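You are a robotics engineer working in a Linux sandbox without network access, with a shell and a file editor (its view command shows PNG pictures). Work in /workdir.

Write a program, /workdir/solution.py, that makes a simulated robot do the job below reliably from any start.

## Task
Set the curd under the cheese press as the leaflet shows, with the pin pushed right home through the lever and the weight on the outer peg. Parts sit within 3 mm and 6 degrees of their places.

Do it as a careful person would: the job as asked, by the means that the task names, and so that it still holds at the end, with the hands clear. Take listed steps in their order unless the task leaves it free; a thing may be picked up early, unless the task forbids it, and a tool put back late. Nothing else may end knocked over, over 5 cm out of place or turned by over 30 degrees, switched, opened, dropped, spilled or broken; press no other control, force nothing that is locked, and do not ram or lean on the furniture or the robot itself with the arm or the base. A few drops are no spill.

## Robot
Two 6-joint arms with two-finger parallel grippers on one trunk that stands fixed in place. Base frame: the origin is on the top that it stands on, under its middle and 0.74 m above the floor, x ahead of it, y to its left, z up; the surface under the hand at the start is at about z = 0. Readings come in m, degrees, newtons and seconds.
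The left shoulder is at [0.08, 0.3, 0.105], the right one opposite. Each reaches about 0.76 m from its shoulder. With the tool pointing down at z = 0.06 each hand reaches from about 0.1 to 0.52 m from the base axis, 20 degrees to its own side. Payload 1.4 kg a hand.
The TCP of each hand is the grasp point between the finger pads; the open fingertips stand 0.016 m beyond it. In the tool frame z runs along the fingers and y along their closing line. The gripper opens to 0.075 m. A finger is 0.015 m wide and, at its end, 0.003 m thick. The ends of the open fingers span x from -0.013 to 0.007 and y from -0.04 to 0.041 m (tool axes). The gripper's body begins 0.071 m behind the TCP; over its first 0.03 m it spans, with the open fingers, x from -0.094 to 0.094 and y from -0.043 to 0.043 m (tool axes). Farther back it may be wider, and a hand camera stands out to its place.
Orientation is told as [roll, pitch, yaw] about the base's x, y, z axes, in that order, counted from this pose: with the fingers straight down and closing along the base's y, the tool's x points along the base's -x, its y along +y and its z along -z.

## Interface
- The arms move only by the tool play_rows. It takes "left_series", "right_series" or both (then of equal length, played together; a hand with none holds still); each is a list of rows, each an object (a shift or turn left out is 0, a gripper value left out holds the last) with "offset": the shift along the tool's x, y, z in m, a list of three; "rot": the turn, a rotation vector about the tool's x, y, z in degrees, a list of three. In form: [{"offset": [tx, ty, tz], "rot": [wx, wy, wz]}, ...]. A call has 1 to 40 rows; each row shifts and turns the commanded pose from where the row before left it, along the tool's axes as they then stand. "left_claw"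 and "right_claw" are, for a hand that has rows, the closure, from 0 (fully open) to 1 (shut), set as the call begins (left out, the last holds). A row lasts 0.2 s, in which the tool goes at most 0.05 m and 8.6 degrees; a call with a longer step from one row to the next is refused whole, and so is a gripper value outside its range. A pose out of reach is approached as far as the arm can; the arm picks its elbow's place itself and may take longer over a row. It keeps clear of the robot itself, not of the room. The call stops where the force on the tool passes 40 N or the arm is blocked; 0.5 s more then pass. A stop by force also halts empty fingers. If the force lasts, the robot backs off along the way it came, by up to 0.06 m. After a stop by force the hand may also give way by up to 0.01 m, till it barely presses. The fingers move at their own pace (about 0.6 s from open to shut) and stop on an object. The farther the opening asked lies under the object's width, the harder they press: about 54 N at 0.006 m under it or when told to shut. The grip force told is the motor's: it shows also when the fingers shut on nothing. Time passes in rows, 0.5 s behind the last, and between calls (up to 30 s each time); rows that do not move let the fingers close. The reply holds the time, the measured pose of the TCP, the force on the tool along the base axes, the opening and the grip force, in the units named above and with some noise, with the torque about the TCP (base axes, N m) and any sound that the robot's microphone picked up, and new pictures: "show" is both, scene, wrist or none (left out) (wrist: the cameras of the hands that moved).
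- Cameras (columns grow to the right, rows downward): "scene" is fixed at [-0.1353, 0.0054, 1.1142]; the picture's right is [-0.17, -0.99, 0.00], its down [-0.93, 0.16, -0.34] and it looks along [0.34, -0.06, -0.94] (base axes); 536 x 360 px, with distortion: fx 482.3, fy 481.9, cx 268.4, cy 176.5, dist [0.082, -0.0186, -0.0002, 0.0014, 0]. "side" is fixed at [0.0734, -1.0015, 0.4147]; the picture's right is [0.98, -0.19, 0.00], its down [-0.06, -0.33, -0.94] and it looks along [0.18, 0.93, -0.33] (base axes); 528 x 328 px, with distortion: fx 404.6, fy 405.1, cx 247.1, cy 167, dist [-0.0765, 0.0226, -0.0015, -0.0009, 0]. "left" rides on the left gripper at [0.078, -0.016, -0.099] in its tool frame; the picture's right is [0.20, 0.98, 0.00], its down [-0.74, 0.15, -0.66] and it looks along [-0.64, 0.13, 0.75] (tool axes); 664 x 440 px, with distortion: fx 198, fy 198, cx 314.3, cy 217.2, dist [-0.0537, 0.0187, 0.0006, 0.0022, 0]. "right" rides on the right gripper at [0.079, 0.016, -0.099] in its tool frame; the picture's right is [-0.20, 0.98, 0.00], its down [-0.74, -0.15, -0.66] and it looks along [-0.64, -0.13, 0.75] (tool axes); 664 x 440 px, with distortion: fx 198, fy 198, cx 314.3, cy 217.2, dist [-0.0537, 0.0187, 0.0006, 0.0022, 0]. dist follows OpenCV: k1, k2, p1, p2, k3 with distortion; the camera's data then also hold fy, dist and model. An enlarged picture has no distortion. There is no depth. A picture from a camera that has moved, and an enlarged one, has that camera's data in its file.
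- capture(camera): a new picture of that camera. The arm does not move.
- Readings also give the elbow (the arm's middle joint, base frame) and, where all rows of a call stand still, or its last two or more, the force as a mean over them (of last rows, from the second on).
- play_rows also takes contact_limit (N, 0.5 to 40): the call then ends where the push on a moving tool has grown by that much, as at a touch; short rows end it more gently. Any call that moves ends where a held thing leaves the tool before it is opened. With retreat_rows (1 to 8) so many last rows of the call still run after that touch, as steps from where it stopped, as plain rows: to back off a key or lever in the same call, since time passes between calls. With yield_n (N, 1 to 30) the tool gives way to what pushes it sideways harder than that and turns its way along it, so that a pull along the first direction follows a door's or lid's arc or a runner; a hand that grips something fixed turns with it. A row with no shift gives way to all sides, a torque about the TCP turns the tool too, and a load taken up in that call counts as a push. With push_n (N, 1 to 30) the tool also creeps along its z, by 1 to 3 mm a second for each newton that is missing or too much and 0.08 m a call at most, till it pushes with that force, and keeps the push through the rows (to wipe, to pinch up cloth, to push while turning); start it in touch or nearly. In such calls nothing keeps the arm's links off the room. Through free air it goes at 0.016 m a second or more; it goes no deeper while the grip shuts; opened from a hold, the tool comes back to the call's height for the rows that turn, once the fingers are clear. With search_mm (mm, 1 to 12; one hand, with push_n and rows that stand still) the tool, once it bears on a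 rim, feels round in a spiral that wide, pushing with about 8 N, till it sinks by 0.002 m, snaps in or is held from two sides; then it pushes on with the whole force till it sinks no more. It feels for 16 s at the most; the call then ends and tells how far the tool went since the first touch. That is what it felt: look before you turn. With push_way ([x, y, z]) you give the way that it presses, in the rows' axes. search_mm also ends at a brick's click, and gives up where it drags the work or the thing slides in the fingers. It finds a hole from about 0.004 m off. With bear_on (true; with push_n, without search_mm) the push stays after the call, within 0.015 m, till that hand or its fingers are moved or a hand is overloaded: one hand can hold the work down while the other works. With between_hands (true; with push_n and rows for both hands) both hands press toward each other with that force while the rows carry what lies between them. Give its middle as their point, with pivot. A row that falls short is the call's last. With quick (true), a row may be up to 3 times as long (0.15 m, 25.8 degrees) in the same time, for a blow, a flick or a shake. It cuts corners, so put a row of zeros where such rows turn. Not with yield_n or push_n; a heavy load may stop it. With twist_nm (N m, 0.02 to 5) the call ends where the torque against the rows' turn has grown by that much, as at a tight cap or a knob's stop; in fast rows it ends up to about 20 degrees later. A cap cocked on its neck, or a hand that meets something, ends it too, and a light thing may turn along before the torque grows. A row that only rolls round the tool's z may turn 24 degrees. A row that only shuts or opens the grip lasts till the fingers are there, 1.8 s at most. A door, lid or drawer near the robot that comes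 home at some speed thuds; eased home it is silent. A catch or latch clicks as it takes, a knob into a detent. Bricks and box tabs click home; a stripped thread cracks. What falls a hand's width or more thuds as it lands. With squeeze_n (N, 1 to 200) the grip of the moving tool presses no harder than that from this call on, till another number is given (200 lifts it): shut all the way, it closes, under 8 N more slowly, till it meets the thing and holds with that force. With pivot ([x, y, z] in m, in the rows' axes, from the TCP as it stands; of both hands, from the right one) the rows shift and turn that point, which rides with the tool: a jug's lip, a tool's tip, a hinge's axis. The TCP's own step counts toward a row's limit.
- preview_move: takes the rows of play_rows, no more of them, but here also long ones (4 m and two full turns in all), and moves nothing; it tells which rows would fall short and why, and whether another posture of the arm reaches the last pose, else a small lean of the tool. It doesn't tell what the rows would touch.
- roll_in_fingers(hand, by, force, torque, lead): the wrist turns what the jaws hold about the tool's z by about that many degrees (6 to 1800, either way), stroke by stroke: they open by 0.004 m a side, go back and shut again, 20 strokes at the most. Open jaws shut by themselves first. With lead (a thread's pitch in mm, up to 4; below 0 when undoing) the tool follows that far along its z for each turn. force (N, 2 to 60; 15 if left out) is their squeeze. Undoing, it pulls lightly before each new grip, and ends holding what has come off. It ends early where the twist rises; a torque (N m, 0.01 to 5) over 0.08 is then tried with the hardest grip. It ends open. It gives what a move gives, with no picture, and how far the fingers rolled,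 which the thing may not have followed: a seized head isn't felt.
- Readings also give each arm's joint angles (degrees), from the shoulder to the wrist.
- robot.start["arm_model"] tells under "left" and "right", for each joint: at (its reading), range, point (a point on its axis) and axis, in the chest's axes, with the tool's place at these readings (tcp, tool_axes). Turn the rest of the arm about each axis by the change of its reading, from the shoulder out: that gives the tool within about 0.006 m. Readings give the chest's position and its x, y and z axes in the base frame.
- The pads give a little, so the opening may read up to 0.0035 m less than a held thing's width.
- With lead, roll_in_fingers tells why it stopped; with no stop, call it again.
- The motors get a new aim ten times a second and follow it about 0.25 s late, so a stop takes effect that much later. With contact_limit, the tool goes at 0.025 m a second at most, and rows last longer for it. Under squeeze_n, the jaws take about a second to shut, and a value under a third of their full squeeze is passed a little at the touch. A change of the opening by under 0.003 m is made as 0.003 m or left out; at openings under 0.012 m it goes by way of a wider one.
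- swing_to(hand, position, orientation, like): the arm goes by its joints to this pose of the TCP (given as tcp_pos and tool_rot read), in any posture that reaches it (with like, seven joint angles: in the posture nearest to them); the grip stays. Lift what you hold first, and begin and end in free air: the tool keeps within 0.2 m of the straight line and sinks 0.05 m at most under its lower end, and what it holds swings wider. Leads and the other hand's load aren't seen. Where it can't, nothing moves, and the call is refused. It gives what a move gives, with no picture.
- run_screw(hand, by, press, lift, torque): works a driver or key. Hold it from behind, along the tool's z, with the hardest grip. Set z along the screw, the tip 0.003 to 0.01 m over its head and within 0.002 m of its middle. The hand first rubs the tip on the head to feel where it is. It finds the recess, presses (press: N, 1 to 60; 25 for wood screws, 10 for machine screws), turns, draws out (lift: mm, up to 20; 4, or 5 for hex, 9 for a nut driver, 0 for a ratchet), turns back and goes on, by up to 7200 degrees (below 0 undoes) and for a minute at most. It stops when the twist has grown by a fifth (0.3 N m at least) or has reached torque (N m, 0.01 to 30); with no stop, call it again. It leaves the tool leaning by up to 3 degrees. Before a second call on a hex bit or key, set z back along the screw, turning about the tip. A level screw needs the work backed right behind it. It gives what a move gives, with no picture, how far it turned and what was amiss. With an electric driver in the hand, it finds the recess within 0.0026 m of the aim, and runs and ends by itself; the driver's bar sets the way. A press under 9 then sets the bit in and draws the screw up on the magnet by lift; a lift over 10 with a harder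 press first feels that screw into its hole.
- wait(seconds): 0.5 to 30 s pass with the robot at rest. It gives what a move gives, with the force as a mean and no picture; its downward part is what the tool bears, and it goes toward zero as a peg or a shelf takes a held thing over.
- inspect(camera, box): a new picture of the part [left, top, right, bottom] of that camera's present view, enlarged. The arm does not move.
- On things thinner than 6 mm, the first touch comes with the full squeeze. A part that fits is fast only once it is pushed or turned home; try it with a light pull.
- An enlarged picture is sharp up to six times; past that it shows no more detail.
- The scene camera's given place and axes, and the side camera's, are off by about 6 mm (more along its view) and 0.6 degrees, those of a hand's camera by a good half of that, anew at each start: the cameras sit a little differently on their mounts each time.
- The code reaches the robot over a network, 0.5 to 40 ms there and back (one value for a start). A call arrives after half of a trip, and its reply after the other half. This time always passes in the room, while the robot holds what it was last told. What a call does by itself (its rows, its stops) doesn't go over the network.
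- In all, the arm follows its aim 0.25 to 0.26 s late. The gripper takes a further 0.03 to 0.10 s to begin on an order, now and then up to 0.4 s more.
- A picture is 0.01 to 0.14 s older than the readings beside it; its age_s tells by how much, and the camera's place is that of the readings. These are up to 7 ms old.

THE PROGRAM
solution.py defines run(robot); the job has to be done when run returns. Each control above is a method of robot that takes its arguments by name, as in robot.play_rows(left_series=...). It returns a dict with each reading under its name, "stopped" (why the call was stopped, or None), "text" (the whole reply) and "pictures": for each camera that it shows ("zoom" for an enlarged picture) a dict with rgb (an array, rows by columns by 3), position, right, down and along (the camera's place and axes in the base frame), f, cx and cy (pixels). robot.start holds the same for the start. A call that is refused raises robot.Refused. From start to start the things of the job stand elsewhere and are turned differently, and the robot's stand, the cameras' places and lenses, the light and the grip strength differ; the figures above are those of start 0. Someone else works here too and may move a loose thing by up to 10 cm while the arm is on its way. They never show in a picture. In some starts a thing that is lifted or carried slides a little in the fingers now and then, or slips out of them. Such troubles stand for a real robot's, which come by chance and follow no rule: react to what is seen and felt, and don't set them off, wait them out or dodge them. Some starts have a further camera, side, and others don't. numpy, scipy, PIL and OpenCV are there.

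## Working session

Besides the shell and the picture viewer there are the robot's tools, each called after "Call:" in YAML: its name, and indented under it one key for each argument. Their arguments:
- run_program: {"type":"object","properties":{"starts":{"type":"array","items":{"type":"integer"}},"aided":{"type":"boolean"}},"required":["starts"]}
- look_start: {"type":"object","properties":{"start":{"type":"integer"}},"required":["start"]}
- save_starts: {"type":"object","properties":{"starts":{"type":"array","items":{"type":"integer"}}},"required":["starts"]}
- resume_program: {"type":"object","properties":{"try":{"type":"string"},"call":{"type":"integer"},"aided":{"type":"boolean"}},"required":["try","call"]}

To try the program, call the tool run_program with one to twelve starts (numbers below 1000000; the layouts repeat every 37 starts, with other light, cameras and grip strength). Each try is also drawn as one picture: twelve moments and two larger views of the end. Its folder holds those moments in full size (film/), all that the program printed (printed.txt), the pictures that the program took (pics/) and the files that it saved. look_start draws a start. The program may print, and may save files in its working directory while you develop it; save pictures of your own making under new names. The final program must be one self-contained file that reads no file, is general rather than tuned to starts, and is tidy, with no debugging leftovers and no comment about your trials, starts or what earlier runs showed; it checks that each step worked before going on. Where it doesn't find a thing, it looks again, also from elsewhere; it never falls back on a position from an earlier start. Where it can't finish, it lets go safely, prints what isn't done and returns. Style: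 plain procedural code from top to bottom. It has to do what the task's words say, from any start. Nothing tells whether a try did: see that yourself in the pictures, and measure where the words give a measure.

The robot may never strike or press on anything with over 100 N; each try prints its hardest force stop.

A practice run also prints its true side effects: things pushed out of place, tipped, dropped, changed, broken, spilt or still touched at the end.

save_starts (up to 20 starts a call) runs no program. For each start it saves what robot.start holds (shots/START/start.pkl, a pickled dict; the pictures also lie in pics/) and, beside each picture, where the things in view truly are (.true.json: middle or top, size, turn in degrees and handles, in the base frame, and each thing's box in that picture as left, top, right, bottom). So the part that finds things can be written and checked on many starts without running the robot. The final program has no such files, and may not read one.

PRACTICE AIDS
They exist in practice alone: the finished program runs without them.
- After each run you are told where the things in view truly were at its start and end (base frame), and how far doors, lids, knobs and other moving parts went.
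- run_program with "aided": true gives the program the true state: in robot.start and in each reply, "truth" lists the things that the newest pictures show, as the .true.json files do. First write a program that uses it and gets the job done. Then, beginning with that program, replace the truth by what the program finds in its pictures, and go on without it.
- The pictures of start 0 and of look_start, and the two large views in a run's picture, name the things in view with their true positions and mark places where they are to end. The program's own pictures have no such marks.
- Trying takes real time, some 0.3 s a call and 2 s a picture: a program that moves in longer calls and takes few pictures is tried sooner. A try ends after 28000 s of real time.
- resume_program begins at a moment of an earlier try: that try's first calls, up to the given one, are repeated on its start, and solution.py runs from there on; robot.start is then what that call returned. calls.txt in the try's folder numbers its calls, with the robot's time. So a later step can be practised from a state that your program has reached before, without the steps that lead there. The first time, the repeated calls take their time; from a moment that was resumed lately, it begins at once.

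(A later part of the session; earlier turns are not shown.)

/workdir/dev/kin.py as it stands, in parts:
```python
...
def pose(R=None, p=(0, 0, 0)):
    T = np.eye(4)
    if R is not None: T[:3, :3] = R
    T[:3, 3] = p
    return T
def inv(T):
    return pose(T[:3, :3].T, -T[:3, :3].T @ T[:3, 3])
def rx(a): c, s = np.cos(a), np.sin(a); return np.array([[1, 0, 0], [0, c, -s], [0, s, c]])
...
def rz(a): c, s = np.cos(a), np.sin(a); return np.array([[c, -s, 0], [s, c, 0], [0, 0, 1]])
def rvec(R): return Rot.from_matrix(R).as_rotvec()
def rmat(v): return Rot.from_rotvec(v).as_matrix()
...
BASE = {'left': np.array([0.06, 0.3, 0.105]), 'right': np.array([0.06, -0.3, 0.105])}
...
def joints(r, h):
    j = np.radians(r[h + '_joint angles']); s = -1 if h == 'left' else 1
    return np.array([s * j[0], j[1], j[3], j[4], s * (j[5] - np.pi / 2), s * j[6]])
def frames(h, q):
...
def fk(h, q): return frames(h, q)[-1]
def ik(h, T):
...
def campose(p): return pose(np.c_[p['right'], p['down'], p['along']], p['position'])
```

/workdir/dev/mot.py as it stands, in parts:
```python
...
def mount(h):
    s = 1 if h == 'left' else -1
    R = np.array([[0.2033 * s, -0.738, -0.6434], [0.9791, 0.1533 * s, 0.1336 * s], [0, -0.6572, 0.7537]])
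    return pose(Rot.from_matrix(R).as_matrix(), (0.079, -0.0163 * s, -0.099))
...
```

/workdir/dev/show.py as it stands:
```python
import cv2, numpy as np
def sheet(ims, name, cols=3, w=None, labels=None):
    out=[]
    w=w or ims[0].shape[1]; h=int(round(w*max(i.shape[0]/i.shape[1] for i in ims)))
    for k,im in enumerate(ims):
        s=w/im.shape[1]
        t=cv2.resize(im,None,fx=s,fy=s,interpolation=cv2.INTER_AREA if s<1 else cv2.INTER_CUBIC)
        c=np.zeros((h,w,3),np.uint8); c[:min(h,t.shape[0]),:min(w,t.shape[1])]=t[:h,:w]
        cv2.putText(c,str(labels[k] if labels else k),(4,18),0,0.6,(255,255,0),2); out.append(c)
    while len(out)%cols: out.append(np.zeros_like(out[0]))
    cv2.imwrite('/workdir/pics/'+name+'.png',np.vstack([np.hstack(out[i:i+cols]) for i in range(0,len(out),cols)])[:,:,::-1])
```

View /workdir/pics/a.png

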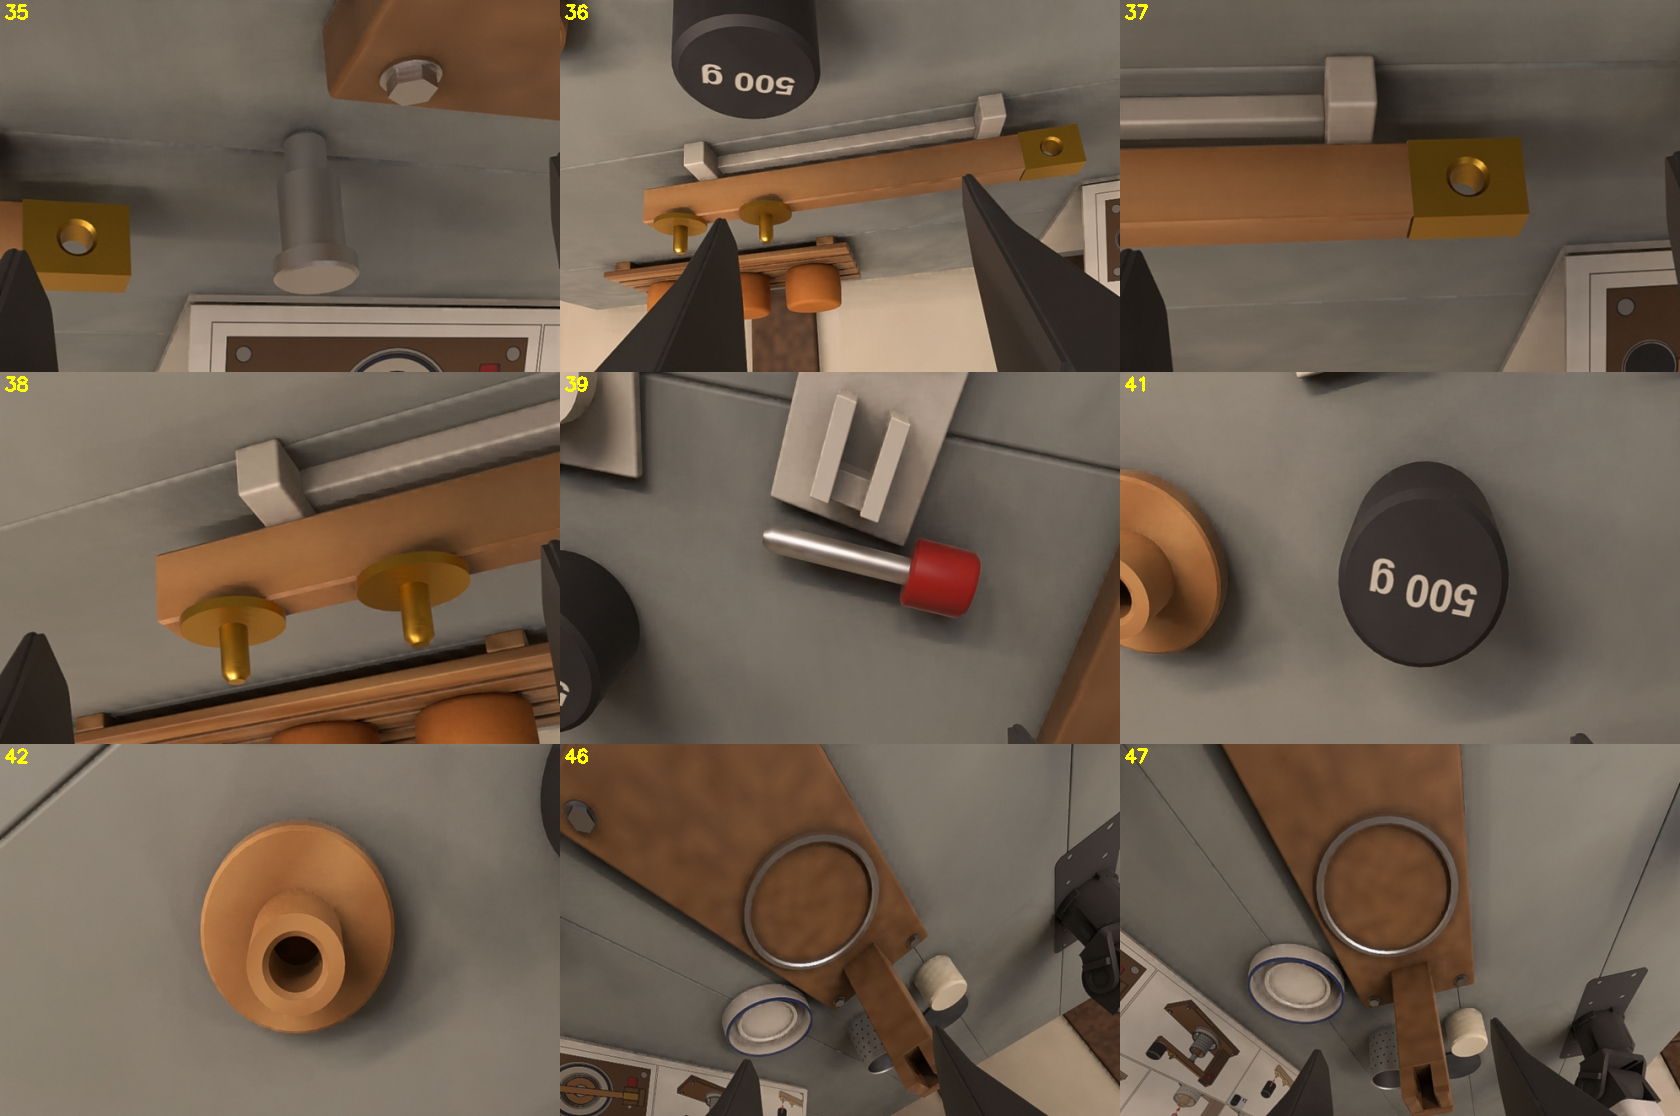

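```bash
cd /workdir/dev; cat > vis.py <<'EOF'
from kin import *
def unit(v): return v / np.maximum(np.linalg.norm(v, axis=-1, keepdims=True), 1e-12)
def app(T, P): return np.asarray(P) @ T[:3, :3].T + T[:3, 3]
def twist(x): return pose(rmat(x[3:6]), x[:3])
def shot(p):
    rgb = p['rgb']
    if p.get('dist') is not None:
        K = np.array([[p['f'], 0, p['cx']], [0, p.get('fy', p['f']), p['cy']], [0, 0, 1]])
        N = K.copy(); N[1, 1] = p['f']
        m = cv2.initUndistortRectifyMap(K, np.array(p['dist']), None, N, rgb.shape[1::-1], cv2.CV_32FC1)
        rgb = cv2.remap(rgb, *m, cv2.INTER_LINEAR, borderMode=cv2.BORDER_REPLICATE)
    T = campose(p); T[:3, :3] = Rot.from_matrix(T[:3, :3]).as_matrix()
    return dict(rgb=rgb, f=p['f'], c=np.array([p['cx'], p['cy']]), T=T, read=T.copy())
def pix(v, X):
    c = (X - v['T'][:3, 3]) @ v['T'][:3, :3]
    return v['f'] * c[..., :2] / np.maximum(c[..., 2:], 1e-3) + v['c']
# edge rows: point, tangent, normal 1, normal 2, rounding radius, limb side
def line(a, b, n1, n2, rho=0, side=0, n=10):
    a, b = np.array(a, float), np.array(b, float); s = (np.arange(n)[:, None] + 0.5) / n
    return np.c_[a + s * (b - a), np.tile(np.r_[unit(b - a), n1, n2, rho, side], (n, 1))]
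def circle(r, z, n1, n2, n=48):
    a = np.arange(n) * 2 * np.pi / n; c, s, o = np.cos(a), np.sin(a), np.ones(n)
    return np.c_[r * c, r * s, z * o, -s, c, 0 * o, n1[0] * c, n1[0] * s, n1[1] * o, n2[0] * c, n2[0] * s, n2[1] * o, 0 * o, 0 * o]
def moved(E, T):
    return np.c_[app(T, E[:, :3]), (E[:, 3:12].reshape(-1, 3, 3) @ T[:3, :3].T).reshape(-1, 9), E[:, 12:]]
def lathe(prof, n=48, nl=8, skip=()):
    prof = np.array(prof, float); d = unit(np.diff(prof, axis=0)); N = np.c_[d[:, 1], -d[:, 0]]
    E = [circle(*prof[i], N[i - 1], N[i], n) for i in range(1, len(prof) - 1) if i not in skip]
    for i in range(len(d)):
        if N[i, 0] > 0.995 and nl:
            E += [line((0, 0, prof[i, 1]), (0, 0, prof[i + 1, 1]), (0, 0, 0), (0, 0, 0), (prof[i, 0] + prof[i + 1, 0]) / 2, s, nl) for s in (1, -1)]
    return np.vstack(E)
def box_edges(lo, hi, rho=0, n=(10, 10, 10)):
    E = []; I = np.eye(3)
    for k in range(3):
        i, j = (k + 1) % 3, (k + 2) % 3
        for si in (-1, 1):
            for sj in (-1, 1):
                if n[k]:
                    a = np.zeros(3); a[i] = (hi if si > 0 else lo)[i] - si * rho; a[j] = (hi if sj > 0 else lo)[j] - sj * rho
                    E.append(line(a + I[k] * (lo[k] + rho), a + I[k] * (hi[k] - rho), si * I[i], sj * I[j], rho, 0, n[k]))
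    return np.vstack(E)
def contour(E, c):
    P, t, n1, n2, rho, side = E[:, :3], E[:, 3:6], E[:, 6:9], E[:, 9:12], E[:, 12:13], E[:, 13:14]
    v = P - c; v = v - t * (v * t).sum(1, keepdims=True); D = np.linalg.norm(v, axis=1, keepdims=True)
    m = unit(np.cross(t, v)); u = unit(P - c)
    f1, f2 = -(u * n1).sum(1), -(u * n2).sum(1)
    s = np.where(side != 0, side, np.sign((m * (n1 + n2)).sum(1, keepdims=True)))
    k = np.minimum(rho / D, 0.99)
    sil = (side[:, 0] != 0) | (f1 * f2 < 0)
    X = P + rho * (s * m * np.sqrt(1 - k * k) - k * v / D)
    keep = sil | ((np.minimum(f1, f2) > 0) & (rho[:, 0] == 0))
    return X, t, s * m, keep, sil
def hits(solid, O, D):
    kind, T, dims = solid[:3]
    o = (O - T[:3, 3]) @ T[:3, :3]; d = D @ T[:3, :3]; d = np.where(abs(d) < 1e-9, 1e-9, d)
    if kind == 'box':
        a, b = (dims[0] - o) / d, (dims[1] - o) / d
        t0, t1 = np.maximum(np.minimum(a, b).max(-1), 0), np.maximum(a, b).min(-1)
        return np.where(t0 < t1, t0, np.inf)
    ro, ri, z0, z1 = dims
    a, b = (z0 - o[..., 2]) / d[..., 2], (z1 - o[..., 2]) / d[..., 2]
    A = (d[..., :2] ** 2).sum(-1); mid = -(o[..., :2] * d[..., :2]).sum(-1) / A; h = mid * mid - (o[..., :2] ** 2).sum(-1) / A
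    wo, wi = np.sqrt(np.maximum(h + ro * ro / A, 0)), np.sqrt(np.maximum(h + ri * ri / A, 0))
    t0, t1 = np.maximum(np.maximum(np.minimum(a, b), mid - wo), 0), np.minimum(np.maximum(a, b), mid + wo)
    t0 = np.where(abs(t0 - mid) < wi, mid + wi, t0)
    return np.where(t0 < t1, t0, np.inf)
def BOX(lo, hi, T=np.eye(4)): return ('box', T, np.array([lo, hi], float))
def TUBE(ro, ri, z0, z1, T=np.eye(4)): return ('tube', T, (ro, ri, z0, z1))
def placed(S, T): return [(s[0], T @ s[1]) + s[2:] for s in S]
def seen(v, E, S, extra=None):
    c = v['T'][:3, 3]
    X, t, m, keep, sil = contour(E, c)
    u = pix(v, X); H, W = v['rgb'].shape[:2]
    keep &= (u > 3).all(1) & (u < (W - 4, H - 4)).all(1) & ((X - c) @ v['T'][:3, 2] > 0.015)
    i = np.flatnonzero(keep)
    O = X[i] + 0.0004 * m[i] * sil[i, None]; D = unit(c - O); L = np.linalg.norm(c - O, axis=1); O = O + 0.001 * D
    free = np.ones(len(i), bool)
    for s in S: free &= hits(s, O, D) > L
    i = i[free]
    w = unit(pix(v, X[i] + 1e-4 * t[i]) - u[i]); nrm = np.c_[w[:, 1], -w[:, 0]]
    nrm *= np.where(((pix(v, X[i] + 1e-4 * m[i]) - u[i]) * nrm).sum(1) < 0, -1, 1)[:, None]
    return i, X[i], u[i], nrm, sil[i]
def profiles(v, u, nrm, R, step=1.0):
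    key = ('img', step)
    if key not in v: v[key] = cv2.GaussianBlur(np.log(v['rgb'].astype(np.float32) + 12), (0, 0), 0.7 * step)
    s = np.arange(-R - 1, R + 2) * step; tan = nrm[:, ::-1] * (1, -1)
    p = 0
    for k in (-2, 0, 2):
        g = (u[:, None] + s[None, :, None] * nrm[:, None] + k * step * tan[:, None]).astype(np.float32)
        p = p + cv2.remap(v[key], g, None, cv2.INTER_LINEAR, borderMode=cv2.BORDER_REPLICATE) / 3
    d = p[:, 2:] - p[:, :-2]; lum = d.mean(2)
    return np.sqrt(lum ** 2 + 4 * ((d - lum[..., None]) ** 2).sum(2))
def snap(v, u, nrm, reach):
    step = max(1.0, round(reach / 8)); R = int(np.ceil(reach / step)) + 1
    g = profiles(v, u, nrm, R, step); s = np.arange(-R, R + 1)
    peak = np.zeros_like(g, bool); peak[:, 1:-1] = (g[:, 1:-1] >= g[:, :-2]) & (g[:, 1:-1] > g[:, 2:])
    val = np.where(peak, g / (g + 0.15), 0) * np.exp(-0.5 * (s / (0.6 * R)) ** 2)
    k = np.clip(val.argmax(1), 1, 2 * R - 1); r = np.arange(len(u))
    a, b, c = g[r, k - 1], g[r, k], g[r, k + 1]
    off = (s[k] + np.clip(0.5 * (a - c) / np.minimum(a - 2 * b + c, -1e-6), -1, 1)) * step
    w = np.where(val.max(1) > 0, np.clip((b - 0.025) / 0.12, 0, 1), 0)
    return off, w
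def draw(v, E, S, scale=1, img=None, col=(0, 255, 0)):
    im = cv2.resize(v['rgb'], None, fx=scale, fy=scale, interpolation=cv2.INTER_CUBIC) if img is None else img
    i, X, u, n, sil = seen(v, E, S)
    for a, b, s in zip(u, n, sil):
        p = (a + 0.5) * scale - 0.5; t = np.array([b[1], -b[0]]) * 1.5
        cv2.line(im, tuple(np.round((p - t) * 8).astype(int)), tuple(np.round((p + t) * 8).astype(int)), col if s else (0, 200, 255), 1, cv2.LINE_AA, 3)
    return im
EOF
python3 - <<'EOF'
import pickle
from show import *
from vis import *
st,log=pickle.load(open('../runs/005_start8/log.pkl','rb'))
z=lambda i:shot(log[i][3]['pictures']['zoom'])
def back(v,u,zz):
    d=v['T'][:3,:3]@np.r_[(np.array(u)-v['c'])/v['f'],1]; c=v['T'][:3,3]; return (c+d*(zz-c[2])/d[2]).round(4)
v=z(1)
for u in [(133,117),(441,118),(133,256),(441,256),(208,184),(333,184),(145,240),(426,240),(424,131)]: print(u,back(v,u,0.02))
v=z(2)
for u in [(288,265),(399,265)]: print(u,back(v,u,0.02))
for u in [(247,90),(246,191),(287,122),(375,122),(376,168),(287,168),(335,205)]: print(u,back(v,u,0.165))
sheet([cv2.resize(z(13)['rgb'][230:430,370:520],None,fx=4,fy=4,interpolation=cv2.INTER_CUBIC),cv2.resize(z(16)['rgb'][140:340,350:530],None,fx=4,fy=4,interpolation=cv2.INTER_CUBIC)],'a',2,640)
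EOF
```

```text
(133, 117) [0.361  0.1423 0.02  ]
(441, 118) [ 0.3576 -0.1369  0.02  ]
(133, 256) [0.234  0.1408 0.02  ]
(441, 256) [ 0.2315 -0.1329  0.02  ]
(208, 184) [0.2986 0.0742 0.02  ]
(333, 184) [ 0.2975 -0.038   0.02  ]
(145, 240) [0.2483 0.1303 0.02  ]
(426, 240) [ 0.246 -0.12   0.02 ]
(424, 131) [ 0.3456 -0.1212  0.02  ]
(288, 265) [0.2797 0.1372 0.02  ]
(399, 265) [0.2793 0.0923 0.02  ]
(247, 90) [0.317  0.1352 0.165 ]
(246, 191) [0.2807 0.1351 0.165 ]
(287, 122) [0.3053 0.121  0.165 ]
(375, 122) [0.305 0.09  0.165]
(376, 168) [0.2885 0.0896 0.165 ]
(287, 168) [0.2888 0.1208 0.165 ]
(335, 205) [0.2754 0.1039 0.165 ]
```

View /workdir/pics/a.png

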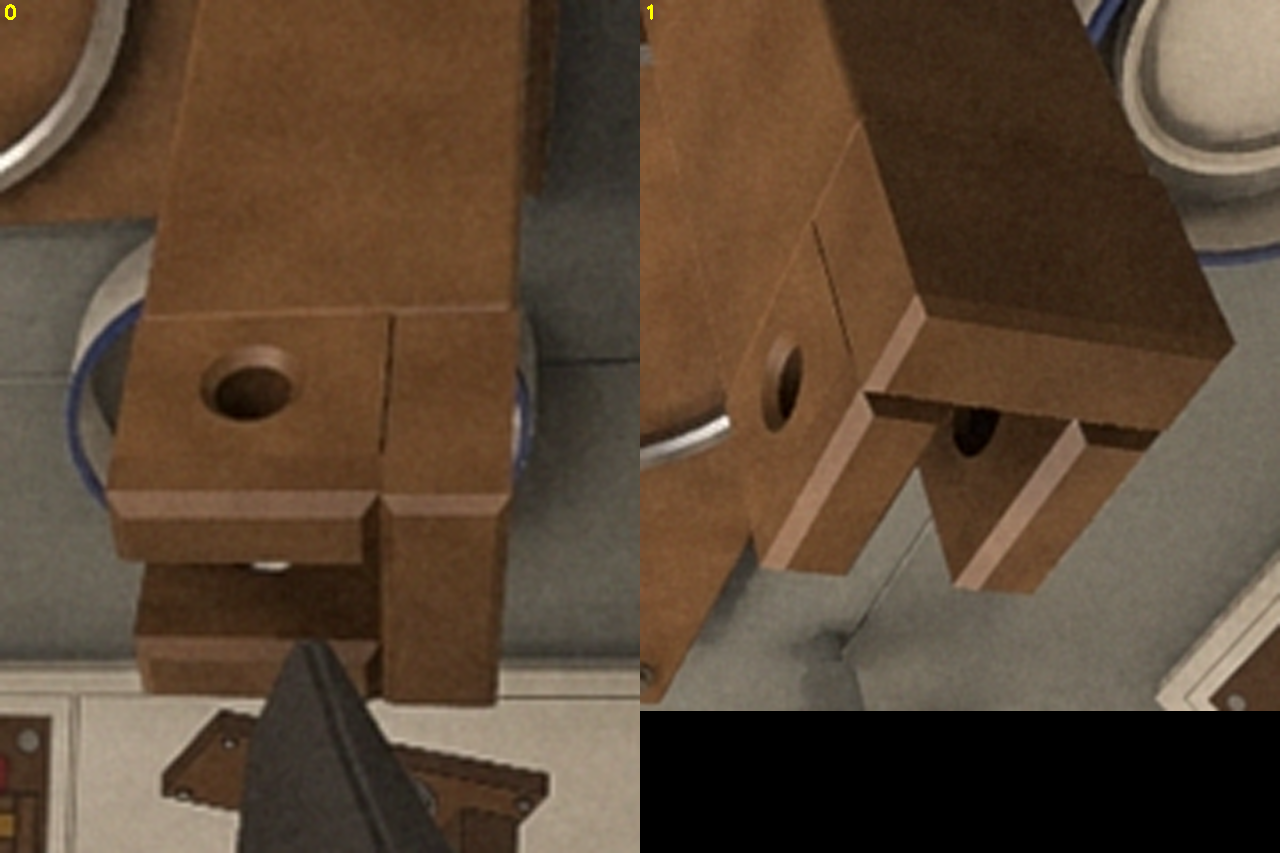

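```bash
cd /workdir/dev; cat >> vis.py <<'EOF'
def field(v, sigma):
    key = ('field', sigma)
    if key not in v:
        s = max(0.8, sigma / 4)
        im = cv2.GaussianBlur(np.log(v['rgb'].astype(np.float32) + 12), (0, 0), s)
        lum = im.mean(2, keepdims=True); im = np.dstack([lum, 2 * (im - lum)])
        gx, gy = cv2.Sobel(im, cv2.CV_32F, 1, 0) * (s / 4), cv2.Sobel(im, cv2.CV_32F, 0, 1) * (s / 4)
        xx, yy, xy = (gx * gx).sum(2), (gy * gy).sum(2), (gx * gy).sum(2)
        F = np.dstack([xx - yy, 2 * xy]) / (xx + yy + 0.1 ** 2)[..., None]
        v[key] = cv2.GaussianBlur(F, (0, 0), sigma) * (1 + sigma / s) * 0.7
    return v[key]
def match(v, U, nrm, sigma):
    F = cv2.remap(field(v, sigma), U.astype(np.float32), None, cv2.INTER_LINEAR)
    return np.minimum(F[..., 0] * (nrm[..., 0] ** 2 - nrm[..., 1] ** 2) + F[..., 1] * 2 * nrm[..., 0] * nrm[..., 1], 1)
def swivel(v, E, S, span, step):
    i, X, u, n, sil = seen(v, E, S)
    k = np.flatnonzero(sil)[::max(1, sil.sum() // 200)]; X, n = X[k], n[k]
    a = np.radians(np.arange(-span, span + 1e-6, step)); b = np.radians(np.arange(-span, span + 1e-6, step * 2))
    g = np.stack(np.meshgrid(a, a, b), -1).reshape(-1, 3)
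    c = (X - v['T'][:3, 3]) @ v['T'][:3, :3]
    c = np.einsum('nj,kji->kni', c, rmat(g))
    sc = match(v, v['f'] * c[..., :2] / c[..., 2:] + v['c'], n, max(1.0, round(v['f'] * np.radians(step) * 0.8))).mean(1)
    v['T'] = v['T'] @ pose(rmat(g[sc.argmax()]))
    return sc.max()
def refine_cam(v, E, S, reaches, sp=0.01, sr=0.1):
    T0 = v['T'].copy()
    for reach in reaches:
        i, X, u, n, sil = seen(v, E, S)
        off, w = snap(v, u, n, reach); w = w * np.where(sil, 1, 0.5); tgt = (u * n).sum(1) + off
        for it in range(4):
            c = (X - v['T'][:3, 3]) @ v['T'][:3, :3]
            r = (pix(v, X) * n).sum(1) - tgt
            g = v['f'] / c[:, 2:] * np.c_[n, -(n * c[:, :2]).sum(1) / c[:, 2]]
            J = -np.c_[g, np.cross(c, g)]
            s = max(0.7, reach / 4); W = w / (1 + (r / s) ** 2) ** 2 / s ** 2 / 4
            D = inv(T0) @ v['T']; e = np.r_[D[:3, 3], rvec(D[:3, :3])]; Pi = np.diag([sp ** -2] * 3 + [sr ** -2] * 3)
            x = -np.linalg.solve(J.T @ (W[:, None] * J) + Pi, J.T @ (W * r) + Pi @ e)
            v['T'] = v['T'] @ twist(x)
    return ((abs(r) < 1) & (w > 0.1))[sil].mean(), len(i)
EOF
cat > ba.py <<'EOF'
from vis import *
from show import *
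np.set_printoptions(precision=2,suppress=True,linewidth=170)
def bundle(views, model, par, reaches, fixed=(), campri=None, verbose=True):
    """model(par, view)->(E,S) in world; cameras free with priors."""
    names=[k for k in par if k not in fixed]; p0=dict(par)
    for reach in reaches:
        n=len(names); N=n+6*len(views); H=np.zeros((N,N)); b=np.zeros(N); inl=[]
        cache={}
        def M(k,v):
            key=(k,v.get('key'))
            if key not in cache: cache[key]=model({**par,k:par[k]+1e-5} if k else par,v)
            return cache[key]
        for j,v in enumerate(views):
            E,S=M(None,v)
            i,X,u,nr,sil=seen(v,E,S+v.get('occ',[]))
            sl=slice(n+6*j,n+6*j+6)
            sp,sr=v.get('pri',(0.03,0.2))
            D=inv(v.get('T0',v['read']))@v['T']; e=np.r_[D[:3,3],rvec(D[:3,:3])]; Pi=np.diag([sp**-2]*3+[sr**-2]*3)
            H[sl,sl]+=Pi; b[sl]+=Pi@e
            if len(i)<5: continue
            off,w=snap(v,u,nr,reach); r=-off
            c=(X-v['T'][:3,3])@v['T'][:3,:3]
            g=v['f']/c[:,2:]*np.c_[nr,-(nr*c[:,:2]).sum(1)/c[:,2]]
            Jc=-np.c_[g,np.cross(c,g)]; gw=g@v['T'][:3,:3].T
            Jp=np.stack([((contour(M(k,v)[0][i],v['T'][:3,3])[0]-X)*gw).sum(1)/1e-5 for k in names],1)
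            Jp[abs(Jp)>1e5]=0
            s=max(0.6,reach/3); W=w*np.where(sil,1,0.6)/(1+(r/s)**2)**2/s**2
            J=np.c_[Jp,Jc]; idx=np.r_[np.arange(n),np.arange(n+6*j,n+6*j+6)]
            H[np.ix_(idx,idx)]+=J.T@(W[:,None]*J); b[idx]+=J.T@(W*r)
            inl.append(((abs(r)<1)&(w>0.1))[sil].mean())
        for k,nm in enumerate(names):
            sg=0.1 if 'ang' in nm else 0.005
            H[k,k]+=sg**-2; b[k]+=(par[nm]-p0[nm])/sg**2
        x=-np.linalg.solve(H,b)
        for k,nm in enumerate(names): par[nm]+=x[k]
        for j,v in enumerate(views): v['T']=v['T']@twist(x[n+6*j:n+6*j+6])
    C=np.sqrt(np.diag(np.linalg.inv(H)))
    if verbose:
        print(' '.join('%s=%.2f(%.2f)'%((nm,np.degrees(par[nm]),np.degrees(C[k])) if 'ang' in nm else (nm,par[nm]*1000,C[k]*1000)) for k,nm in enumerate(names)))
        print('inl',np.array(inl))
    return par
PP=dict(bx0=-0.124,bx1=0.153,by=0.064,bz=0.02,br=0.002,ri=0.051,ro=0.056,rz=0.026,px0=-0.119,px1=-0.074,py=0.022,pr=0.001,sz=0.135,top=0.165,sy=0.009,tz=0.16,ty=0.002,hx=-0.09,hz=0.148,hr=0.0065,hi=0.0048,hd=0.002,wx=-0.105)
def press(p,v=None):
    X,Y,Z=np.eye(3)
    E=[box_edges((p['bx0'],-p['by'],0),(p['bx1'],p['by'],p['bz']),p['br'],(40,20,2))]
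    E.append(lathe([(0,p['bz']),(p['ro'],p['bz']),(p['ro'],p['rz']),(p['ri'],p['rz']),(p['ri'],p['bz']),(0,p['bz'])],60,0)[:])
    E[-1][:60,6:9]=E[-1][:60,9:12]; E[-1][180:,9:12]=E[-1][180:,6:9]
    E.append(box_edges((p['px0'],-p['py'],p['bz']),(p['px1'],p['py'],p['sz']),p['pr'],(0,0,24)))
    E.append(box_edges((p['px0'],-p['py'],p['sz']),(p['px1'],p['py'],p['tz']),0,(0,0,6)))
    S=[BOX((p['bx0']+5e-4,-p['by']+5e-4,0),(p['bx1']-5e-4,p['by']-5e-4,p['bz']-5e-4)),TUBE(p['ro']-2e-4,p['ri']+2e-4,0,p['rz']-2e-4),BOX((p['px0']+3e-4,-p['py']+3e-4,0),(p['px1']-3e-4,p['py']-3e-4,p['sz'])),
       BOX((p['px0']+3e-4,-p['py']+3e-4,0),(p['wx'],p['py']-3e-4,p['top']-0.002))]
    for s in (-1,1):
        S.append(BOX((p['px0']+3e-4,min(s*(p['sy']+3e-4),s*(p['py']-3e-4)),0),(p['px1']-3e-4,max(s*(p['sy']+3e-4),s*(p['py']-3e-4)),p['top']-0.002)))
        a,b=p['wx']+0.003,p['px1']-0.003
        for y,d in ((p['py'],1),(p['sy'],-1)):
            sl=unit(np.array([0,s*d*(p['top']-p['tz']),p['ty']]))
            E.append(line((a,s*(y-d*p['ty']),p['top']),(b,s*(y-d*p['ty']),p['top']),Z,sl,n=8))
            E.append(line((a,s*y,p['tz']),(b,s*y,p['tz']),s*d*Y,sl,n=8))
        E.append(line((p['px1'],s*p['sy'],p['sz']),(p['px1'],s*p['sy'],p['tz']),X,-s*Y,n=8))
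        T=pose(rx(-s*np.pi/2),(p['hx'],0,p['hz']))
        E.append(moved(circle(p['hr'],p['py'],(0,1),(-0.7,0.7),20),T))
    E.append(line((p['px1'],-p['sy'],p['sz']),(p['px1'],p['sy'],p['sz']),X,Z,n=6))
    E.append(line((p['px0']+p['ty'],-p['py']+0.003,p['top']),(p['px0']+p['ty'],p['py']-0.003,p['top']),Z,(-0.93,0,0.37),n=8))
    E.append(line((p['wx'],-p['sy'],p['tz']),(p['wx'],p['sy'],p['tz']),X,(0.93,0,0.37),n=5))
    return np.vstack(E),S
FING=[BOX((-0.03,0.03,-0.08),(0.012,0.05,0.018)),BOX((-0.03,-0.05,-0.08),(0.012,-0.03,0.018))]
if __name__=='__main__':
    from mot import mount
    st,log=pickle.load(open('../runs/005_start8/log.pkl','rb'))
    TP=pose(rz(np.radians(-90.6)),(0.298,0.018,0))
    def model(p,v=None):
        E,S=press(p); return moved(E,TP),placed(S,TP)
    E,S=model(PP); V=[]
    for k,l in enumerate(log):
        if l[1]=='press' or k in (1,2,4):
            v=shot(l[3]['pictures']['zoom']); v['k']=k; v['h']=l[0]
            sc=swivel(v,E,S,7,0.7) if k>4 else 0
            q=refine_cam(v,E,S,[24,16,12,8,6,4,3])
            V.append(v); print(k,'%.2f %.2f'%(sc,q[0]),end='; ')
            v['q']=q[0]
    V=[v for v in V if v['q']>0.25]
    par=bundle(V,model,dict(PP),[8,8,6,6,5,5,4,4,3,3,2,2,2],fixed=('bx1',))
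    E,S=model(par)
    for v in V: v['q']=refine_cam(v,E,S,[12,8,6,4,3,2])[0]
    par=bundle(V,model,par,[4,4,3,3,2,2,2],fixed=('bx1',))
    E,S=model(par)
    pickle.dump((par,TP,[(v['k'],v['T'],v['read'],v['q']) for v in V]),open('ba1.pkl','wb'))
    sheet([draw(v,E,S) for v in V[::9]][:6],'a',3,560,[v['k'] for v in V[::9]])
EOF
time python3 ba.py
```

```text
1 0.00 0.77; 2 0.00 0.48; 4 0.00 0.71; 13 0.87 0.76; 14 0.65 0.65; 15 0.83 0.76; 16 0.65 0.65; 17 0.87 0.79; 18 0.67 0.57; 19 0.86 0.75; 20 0.65 0.71; 21 0.83 0.72; 22 0.65 0.62; 23 0.68 0.65; 24 0.83 0.74; 25 0.62 0.75; 26 0.60 0.68; 27 0.68 0.62; 28 0.68 0.60; 29 0.79 0.67; 30 0.72 0.53; 31 0.68 0.61; 32 0.79 0.76; 33 0.65 0.66; 34 0.76 0.67; 43 0.82 0.58; 44 0.82 0.58; 45 0.91 0.60; 46 0.85 0.62; 47 0.91 0.72; 48 0.86 0.64; 49 0.92 0.58; 50 0.89 0.50; 51 0.87 0.59; 52 0.84 0.61; 53 0.91 0.57; 54 0.88 0.65; 55 0.91 0.67; 56 0.94 0.60; 57 0.90 0.51; 58 0.89 0.50; 59 0.81 0.63; 60 0.89 0.69; 61 0.85 0.64; 62 0.88 0.58; 63 0.91 0.62; 64 0.87 0.66; bx0=-124.21(0.09) by=64.50(0.04) bz=27.68(0.26) br=8.32(0.35) ri=50.23(0.04) ro=55.77(0.04) rz=29.06(0.25) px0=-118.07(0.09) px1=-74.52(0.07) py=19.35(0.02) pr=1.59(0.06) sz=142.02(0.25) top=171.06(0.25) sy=7.45(0.02) tz=168.98(0.25) ty=1.95(0.02) hx=-89.25(0.09) hz=152.26(0.25) hr=5.82(0.04) hi=4.80(5.00) hd=2.00(5.00) wx=-103.96(0.12)
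inl [0.9  1.   0.9  0.87 0.83 0.78 0.87 0.86 0.87 0.83 0.72 0.8  0.91 0.95 0.79 0.89 0.76 0.88 0.86 0.77 0.87 0.91 0.88 0.75 0.82 0.79 0.77 0.98 0.81 0.82 0.97 0.93 0.9
 0.94 0.87 0.97 0.89 0.88 0.98 0.97 0.84 0.88 0.92 0.75 0.96 0.99 0.99]
bx0=-123.97(0.08) by=64.42(0.04) bz=28.14(0.28) br=8.80(0.38) ri=50.13(0.04) ro=55.81(0.04) rz=29.26(0.27) px0=-117.82(0.09) px1=-74.41(0.07) py=19.31(0.02) pr=1.56(0.05) sz=142.30(0.27) top=171.35(0.27) sy=7.43(0.02) tz=169.24(0.27) ty=2.00(0.02) hx=-89.11(0.09) hz=152.50(0.27) hr=5.85(0.03) hi=4.80(5.00) hd=2.00(5.00) wx=-104.37(0.11)
inl [0.89 0.99 0.92 0.88 0.82 0.79 0.89 0.85 0.89 0.81 0.88 0.81 0.94 0.94 0.8  0.91 0.77 0.88 0.85 0.78 0.88 0.93 0.88 0.92 0.81 0.75 0.77 0.98 0.86 0.82 0.97 0.98 0.91
 0.94 0.88 0.97 0.9  0.98 1.   0.97 0.81 0.9  0.94 0.75 0.97 0.98 0.99]
real	0m18.602s
user	0m17.613s
sys	0m1.345s
```

View /workdir/pics/a.png

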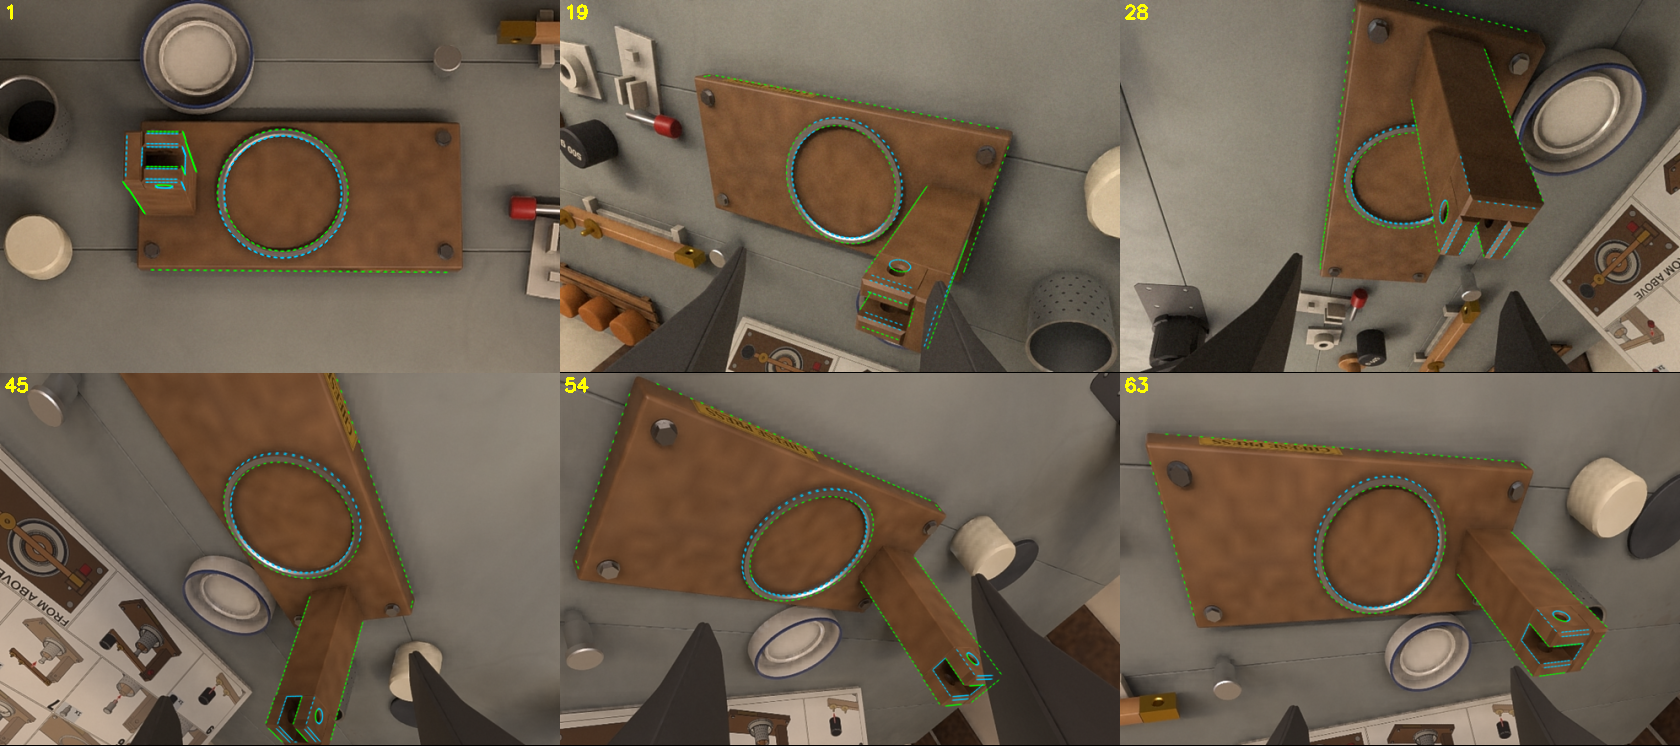

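```bash
cd /workdir/dev; python3 - <<'EOF'
import re
s=open('ba.py').read()
s=s.replace("BOX((p['bx0']+5e-4,-p['by']+5e-4,0),(p['bx1']-5e-4,p['by']-5e-4,p['bz']-5e-4))","BOX((p['bx0']+1e-3,-p['by']+1e-3,0.001),(p['bx1']-1e-3,p['by']-1e-3,p['bz']-1e-3))")
s=s.replace("BOX((p['px0']+3e-4,-p['py']+3e-4,0),(p['px1']-3e-4,p['py']-3e-4,p['sz']))","BOX((p['px0']+6e-4,-p['py']+6e-4,0),(p['px1']-6e-4,p['py']-6e-4,p['sz']))")
s=s.replace("BOX((p['px0']+3e-4,-p['py']+3e-4,0),(p['wx']","BOX((p['px0']+3e-4,-p['py']+3e-4,p['sz']),(p['wx']")
s=s.replace("s*(p['py']-3e-4)),0),(p['px1']-3e-4","s*(p['py']-3e-4)),p['sz']),(p['px1']-3e-4")
s=re.sub(r"PP=dict.*","PP=dict(bx0=-0.125,bx1=0.155,by=0.065,bz=0.02,br=0.002,ri=0.051,ro=0.056,rz=0.024,px0=-0.119,px1=-0.075,py=0.0195,pr=0.0015,sz=0.138,top=0.167,sy=0.0075,tz=0.165,ty=0.002,hx=-0.09,hz=0.148,hr=0.006,wx=-0.105)",s)
s=s.replace("fixed=('bx1',)","fixed=('hx','br')")
open('ba.py','w').write(s)
EOF
python3 ba.py | tail -3; cat > err.py <<'EOF'
from vis import *
from mot import *
np.set_printoptions(precision=2,suppress=True,linewidth=170)
st,log=pickle.load(open('../runs/005_start8/log.pkl','rb'))
par,TP,V=pickle.load(open('ba1.pkl','rb'))
for k,T,Rd,q in V:
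    h=log[k][0]
    if h=='scene': print(k,(T[:3,3]-Rd[:3,3])*1000,np.degrees(rvec(T[:3,:3]@Rd[:3,:3].T))); continue
    A,B=T@inv(mount(h)),Rd@inv(mount(h))
    D=inv(B)@A
    if k%2: print(k,h[0],'q',np.degrees(joints(log[k][2],h)).round(),'tcp world',(A[:3,3]-B[:3,3])*1000,'tool',D[:3,3]*1000,np.degrees(rvec(D[:3,:3])),'dq',np.degrees(ik(h,A)-ik(h,B)))
EOF
python3 err.py | sed 's/  */ /g'
```

```text
bx0=-124.80(0.08) bx1=154.50(0.10) by=64.68(0.04) bz=19.94(0.08) ri=50.63(0.03) ro=55.95(0.04) rz=24.02(0.07) px0=-119.00(0.06) px1=-75.07(0.04) py=19.53(0.02) pr=1.58(0.05) sz=138.84(0.13) top=168.38(0.12) sy=7.54(0.02) tz=166.21(0.12) ty=2.00(0.02) hz=149.26(0.12) hr=5.93(0.03) wx=-105.41(0.07)
inl [0.95 0.99 0.93 0.86 0.85 0.89 0.89 0.9  0.9  0.82 0.91 0.83 0.92 0.91 0.86 0.92 0.88 0.87 0.86 0.82 0.88 0.9  0.88 0.87 0.9  0.82 0.82 0.89 0.81 0.82 0.89 0.87 0.89
 0.84 0.81 0.89 0.91 0.87 0.88 0.93 0.92 0.83 0.82 0.72 0.93 0.9  0.88]
1 [2.18 5.3 6.54] [-0.35 0.13 0.23]
2 [0.8 6.47 6.63] [-0.36 0.05 0.04]
4 [2.68 6.63 5.61] [-0.41 0.15 0.14]
13 l q [-46. -5. 84. 80. 0. -25.] tcp world [-8.17 3.3 0.59] tool [ 8.16 -0.23 -3.37] [ 1.2 -0.13 3.8 ] dq [-0.78 -1.91 1.62 -0.32 0.77 3.06]
15 l q [-57. -8. 85. 82. -8. -6.] tcp world [-6.91 4.72 -0.42] tool [ 7.6 -2.12 -2.82] [ 1.13 -0.52 3.77] dq [-0.76 -2.1 1.92 -0.34 0.81 3.13]
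17 l q [-66. -7. 83. 83. -18. -29.] tcp world [-9.65 3.97 -0.88] tool [ 9.48 -1.87 -4.05] [ 1.19 -0.07 3.7 ] dq [-1.7 -1.76 1.7 -0.08 0.41 2.23]
19 l q [-30. -2. 85. 84. 20. -28.] tcp world [-7.06 2.69 1.56] tool [ 7.17 1.3 -2.53] [ 1.03 -0.11 4.08] dq [-0.32 -1.72 1.27 -0.26 0.8 3.54]
21 l q [-39. -16. 101. 74. 13. -23.] tcp world [-7.45 3.86 0.85] tool [ 7.78 0.67 -3.17] [ 0.94 -0.29 3.98] dq [-0.62 -1.99 1.22 0.01 0.55 3.24]
23 l q [-26. -5. 91. 82. 25. 55.] tcp world [-1.22 4.53 -0.38] tool [ 4.3 -0.73 -1.76] [-0.21 -0.91 3.81] dq [ 0.96 -1.71 1.74 -0.33 0.86 4.53]
25 l q [-23. -6. 89. 78. 25. 10.] tcp world [-4.78 4.34 0.39] tool [ 5.78 -0.01 -2.91] [ 0.61 -0.63 3.89] dq [ 0.36 -1.81 1.5 -0.07 0.84 4.04]
27 l q [-52. -32. 106. 74. 0. 45.] tcp world [-3.4 4.54 0.74] tool [ 3.21 -2.96 -3.69] [ 0.29 -1.19 3.72] dq [ 0.58 -1.99 0.94 0.45 1.38 4.19]
29 l q [-33. 1. 82. 78. 13. -9.] tcp world [-6.11 3.46 0.57] tool [ 6.55 -0.02 -2.59] [ 0.87 -0.43 3.95] dq [-0.21 -1.92 1.84 -0.51 0.74 3.62]
31 l q [-36. -10. 91. 81. 14. 42.] tcp world [-2.28 4.61 0.52] tool [ 4.32 -1.4 -2.46] [ 0.09 -0.88 3.62] dq [ 0.66 -1.79 1.45 -0.09 0.89 4.11]
33 l q [-55. -26. 101. 72. -2. 39.] tcp world [-2.9 5.16 0.51] tool [ 4.08 -2.36 -3.6 ] [ 0.28 -0.92 3.59] dq [ 0.3 -1.94 1.17 0.24 0.97 3.85]
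43 r q [ 45. -11. 95. 74. -15. 6.] tcp world [ 1.13 -3.67 -1.33] tool [ 1.8 -3.63 -0.34] [ 2.23 1.78 -0.86] dq [ 0.81 1.34 -1.53 2.06 2.33 -0.57]
45 r q [ 79. -12. 87. 81. 20. -0.] tcp world [ 3.24 -2.78 2.62] tool [ 0.87 -4.61 -1.75] [ 1.84 2.14 -1.99] dq [ 0.58 1.88 -2.1 2.69 2.1 -0.59]
47 r q [ 47. 11. 73. 76. -17. -36.] tcp world [ 1.11 -3.36 -0.32] tool [ 3.08 -1.34 -1.14] [ 0.3 2.97 -0.73] dq [ 0.61 1.82 -2.72 3.02 2.21 -0.74]
49 r q [74. 2. 80. 76. 19. -6.] tcp world [ 2.85 -2.44 2.88] tool [ 0.8 -4.22 -1.97] [ 1.6 2.31 -2.01] dq [ 0.48 2.07 -2.76 3.11 2. -0.76]
51 r q [ 42. -1. 73. 84. -17. -46.] tcp world [ 0.53 -4.17 -0.55] tool [ 3.97 -0.41 -1.44] [-0.02 3.14 -0.59] dq [ 0.85 1.54 -2.16 2.65 2.6 -0.39]
53 r q [ 77. -18. 104. 71. 21. -3.] tcp world [ 3.55 -2.95 3.04] tool [ 1.01 -5.08 -1.93] [ 1.78 2.21 -1.82] dq [ 0.46 1.82 -1.83 2.46 2.06 -0.51]
55 r q [ 50. 8. 75. 79. -9. -18.] tcp world [ 1.13 -2.85 1.35] tool [ 1.68 -1.95 -2.14] [ 1.17 2.84 -0.88] dq [ 0.73 2.11 -3.18 3.31 2.23 -0.52]
57 r q [ 57. -15. 100. 70. -0. -15.] tcp world [ 2.15 -4.1 1.32] tool [ 2.48 -3.5 -2.17] [ 1.33 2.7 -1.09] dq [ 0.65 1.66 -1.96 2.55 2.27 -0.48]
59 r q [60. 6. 74. 80. 5. 40.] tcp world [ 2.41 -3.67 0.27] tool [-1.21 -4.19 -0.57] [ 2.64 0.38 -1.45] dq [ 0.4 1.83 -2.66 2.85 1.94 -0.86]
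61 r q [ 43. 12. 72. 83. -17. -5.] tcp world [ 0.67 -3.02 0.18] tool [ 1.69 -2.25 -1.29] [ 1.84 2.3 -0.8 ] dq [ 0.72 1.86 -2.83 2.97 2.2 -0.68]
63 r q [46. -2. 76. 81. -8. 30.] tcp world [ 1.22 -4.51 -1.78] tool [ 0.52 -4.97 0.01] [ 2.72 0.63 -0.92] dq [ 0.56 1.3 -1.76 2.32 2.27 -0.64]
```

```bash
cd /workdir/dev; cat > err2.py <<'EOF'
from vis import *
from mot import *
from scipy.optimize import least_squares
np.set_printoptions(precision=2,suppress=True,linewidth=170)
st,log=pickle.load(open('../runs/005_start8/log.pkl','rb'))
par,TP,V=pickle.load(open('ba1.pkl','rb'))
def grav(h,q):
    F=frames(h,q); ax=[2,1,1,1,0,2]
    ms=[(1,(0,0,0.132),1.47),(2,(-0.054,0,0.122),0.98),(3,(0,0,0.05),0.46),(4,(0,0,0),0.35),(5,(0,0,0.07),0.7)]
    t=np.zeros(6)
    for j in range(6):
        for k,p,m in ms:
            if k>=j: t[j]+=np.cross(app(F[k],p)-F[j][:3,3],[0,0,-9.81*m])@F[j][:3,ax[j]]
    return t
D=[]
for k,T,Rd,q in V:
    h=log[k][0]
    if h=='scene': continue
    qq=ik(h,Rd@inv(mount(h))); qp=joints(log[k-1][2],h) if log[k-1][0]==h else qq
    D.append((h,qq,T,grav(h,qq),np.sign(qq-qp),joints(log[k][2],h)))
print('q from camera vs joints',np.degrees(np.std([d[1]-d[5] for d in D],0)))
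for mode in ['off','off+mnt','off+mnt+sag','off+mnt+sag+lash','off+mnt+sag+lash+gain','off+mnt+sag+base']:
    def res(x,full=False):
        R=[]
        for h,q,T,g,s,_ in D:
            y=x[3+(h=='right')*36:]
            qq=q+y[:6]+('sag' in mode)*y[12:18]*g+('lash' in mode)*y[18:24]*s+('gain' in mode)*y[24:30]*(q-[0,0,1.5,1.3,0,0])
            A=fk(h,qq); M=mount(h)@twist(y[6:12]*('mnt' in mode))
            if 'base' in mode: A=pose(None,BASE[h])@twist(y[30:36])@pose(None,-BASE[h])@A
            B=pose(None,(0.3,0,0))@pose(rz(x[2]),(x[0],x[1],0))@pose(None,(-0.3,0,0))@T@inv(M)
            E=inv(A)@B; R.append(np.r_[E[:3,3]*1000,np.degrees(rvec(E[:3,:3]))*3])
        R=np.array(R)
        if full: return R/[1,1,1,3,3,3]
        pr=np.r_[[0.02]*3,np.tile(np.r_[[0.06]*6,[0.003]*3,[0.006]*3,[0.01]*6,[0.005]*6,[0.02]*6,[0.003]*3,[0.01]*3],2)]
        return np.r_[R.ravel()/0.4,x/pr]
    x=least_squares(res,np.zeros(75),loss='soft_l1').x
    print(mode,'rms',res(x,True).std(0),'max',abs(res(x,True)).max(0),'world',x[:2]*1000,np.degrees(x[2]).round(2))
    if mode in('off+mnt','off+mnt+sag+lash'):
      for y in (x[3:39],x[39:]): print('   off',np.degrees(y[:6]),'mnt',y[6:9]*1000,np.degrees(y[9:12]),'sag',np.degrees(y[12:18]),'lash',np.degrees(y[18:24]))
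print(np.mean([d[3] for d in D],0),np.std([d[3] for d in D],0))
EOF
python3 err2.py | sed 's/  */ /g'
```

```text
q from camera vs joints [0.08 0.06 0.09 0.08 0.06 0.09]
off rms [0.99 1.72 0.44 0.14 0.14 0.12] max [2.9 4.12 1.87 0.34 0.56 0.27] world [ 3.02 -8.04] -0.43
off+mnt rms [0.43 0.37 0.37 0.12 0.12 0.13] max [1. 0.86 1.62 0.25 0.48 0.3 ] world [ 1.76 -7.77] -0.41
 off [-0.79 0.26 -0.19 -0.76 0.87 3.34] mnt [-0.75 -2.24 -3.85] [0.11 0.05 0.11] sag [ 0. 0. -0. 0. -0. 0.] lash [-0. -0. 0. 0. -0. -0.]
 off [-0.42 0.18 0.35 1.48 2.15 -1.22] mnt [ 0.19 4.02 -2.55] [0.19 0.15 0.1 ] sag [0. 0. 0. 0. 0. 0.] lash [0. 0. 0. 0. 0. 0.]
off+mnt+sag rms [0.32 0.35 0.34 0.08 0.13 0.13] max [0.75 0.91 1.2 0.17 0.56 0.3 ] world [ 1.63 -8.08] -0.46
off+mnt+sag+lash rms [0.31 0.34 0.33 0.06 0.12 0.11] max [0.67 1.09 1.18 0.19 0.51 0.33] world [ 1.61 -7.93] -0.46
 off [-0.78 0.23 -0.98 -0.67 0.95 3.39] mnt [-0.72 -3.31 -2.8 ] [0.07 0.07 0.14] sag [0. 0.02 0.08 0.52 0.61 0. ] lash [ 0.01 -0.03 -0.01 0. -0.06 -0.08]
 off [-0.42 0.02 0.57 1.42 2.14 -1.18] mnt [ 0.19 3.52 -2.15] [0.17 0.11 0.08] sag [-0. 0.03 -0.07 0.37 0.35 -0. ] lash [ 0.01 -0.02 0.01 -0. -0.04 -0.04]
off+mnt+sag+lash+gain rms [0.29 0.34 0.33 0.06 0.12 0.08] max [0.65 1.13 1.23 0.18 0.47 0.21] world [ 1.56 -7.79] -0.44
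off+mnt+sag+base rms [0.26 0.34 0.35 0.07 0.09 0.12] max [0.78 0.98 1.51 0.16 0.42 0.27] world [ 0.06 -7.11] -0.28
[ 0. 3.75 5.06 0.57 -0.01 0. ] [0. 1.76 0.19 0.15 0.12 0. ]
```

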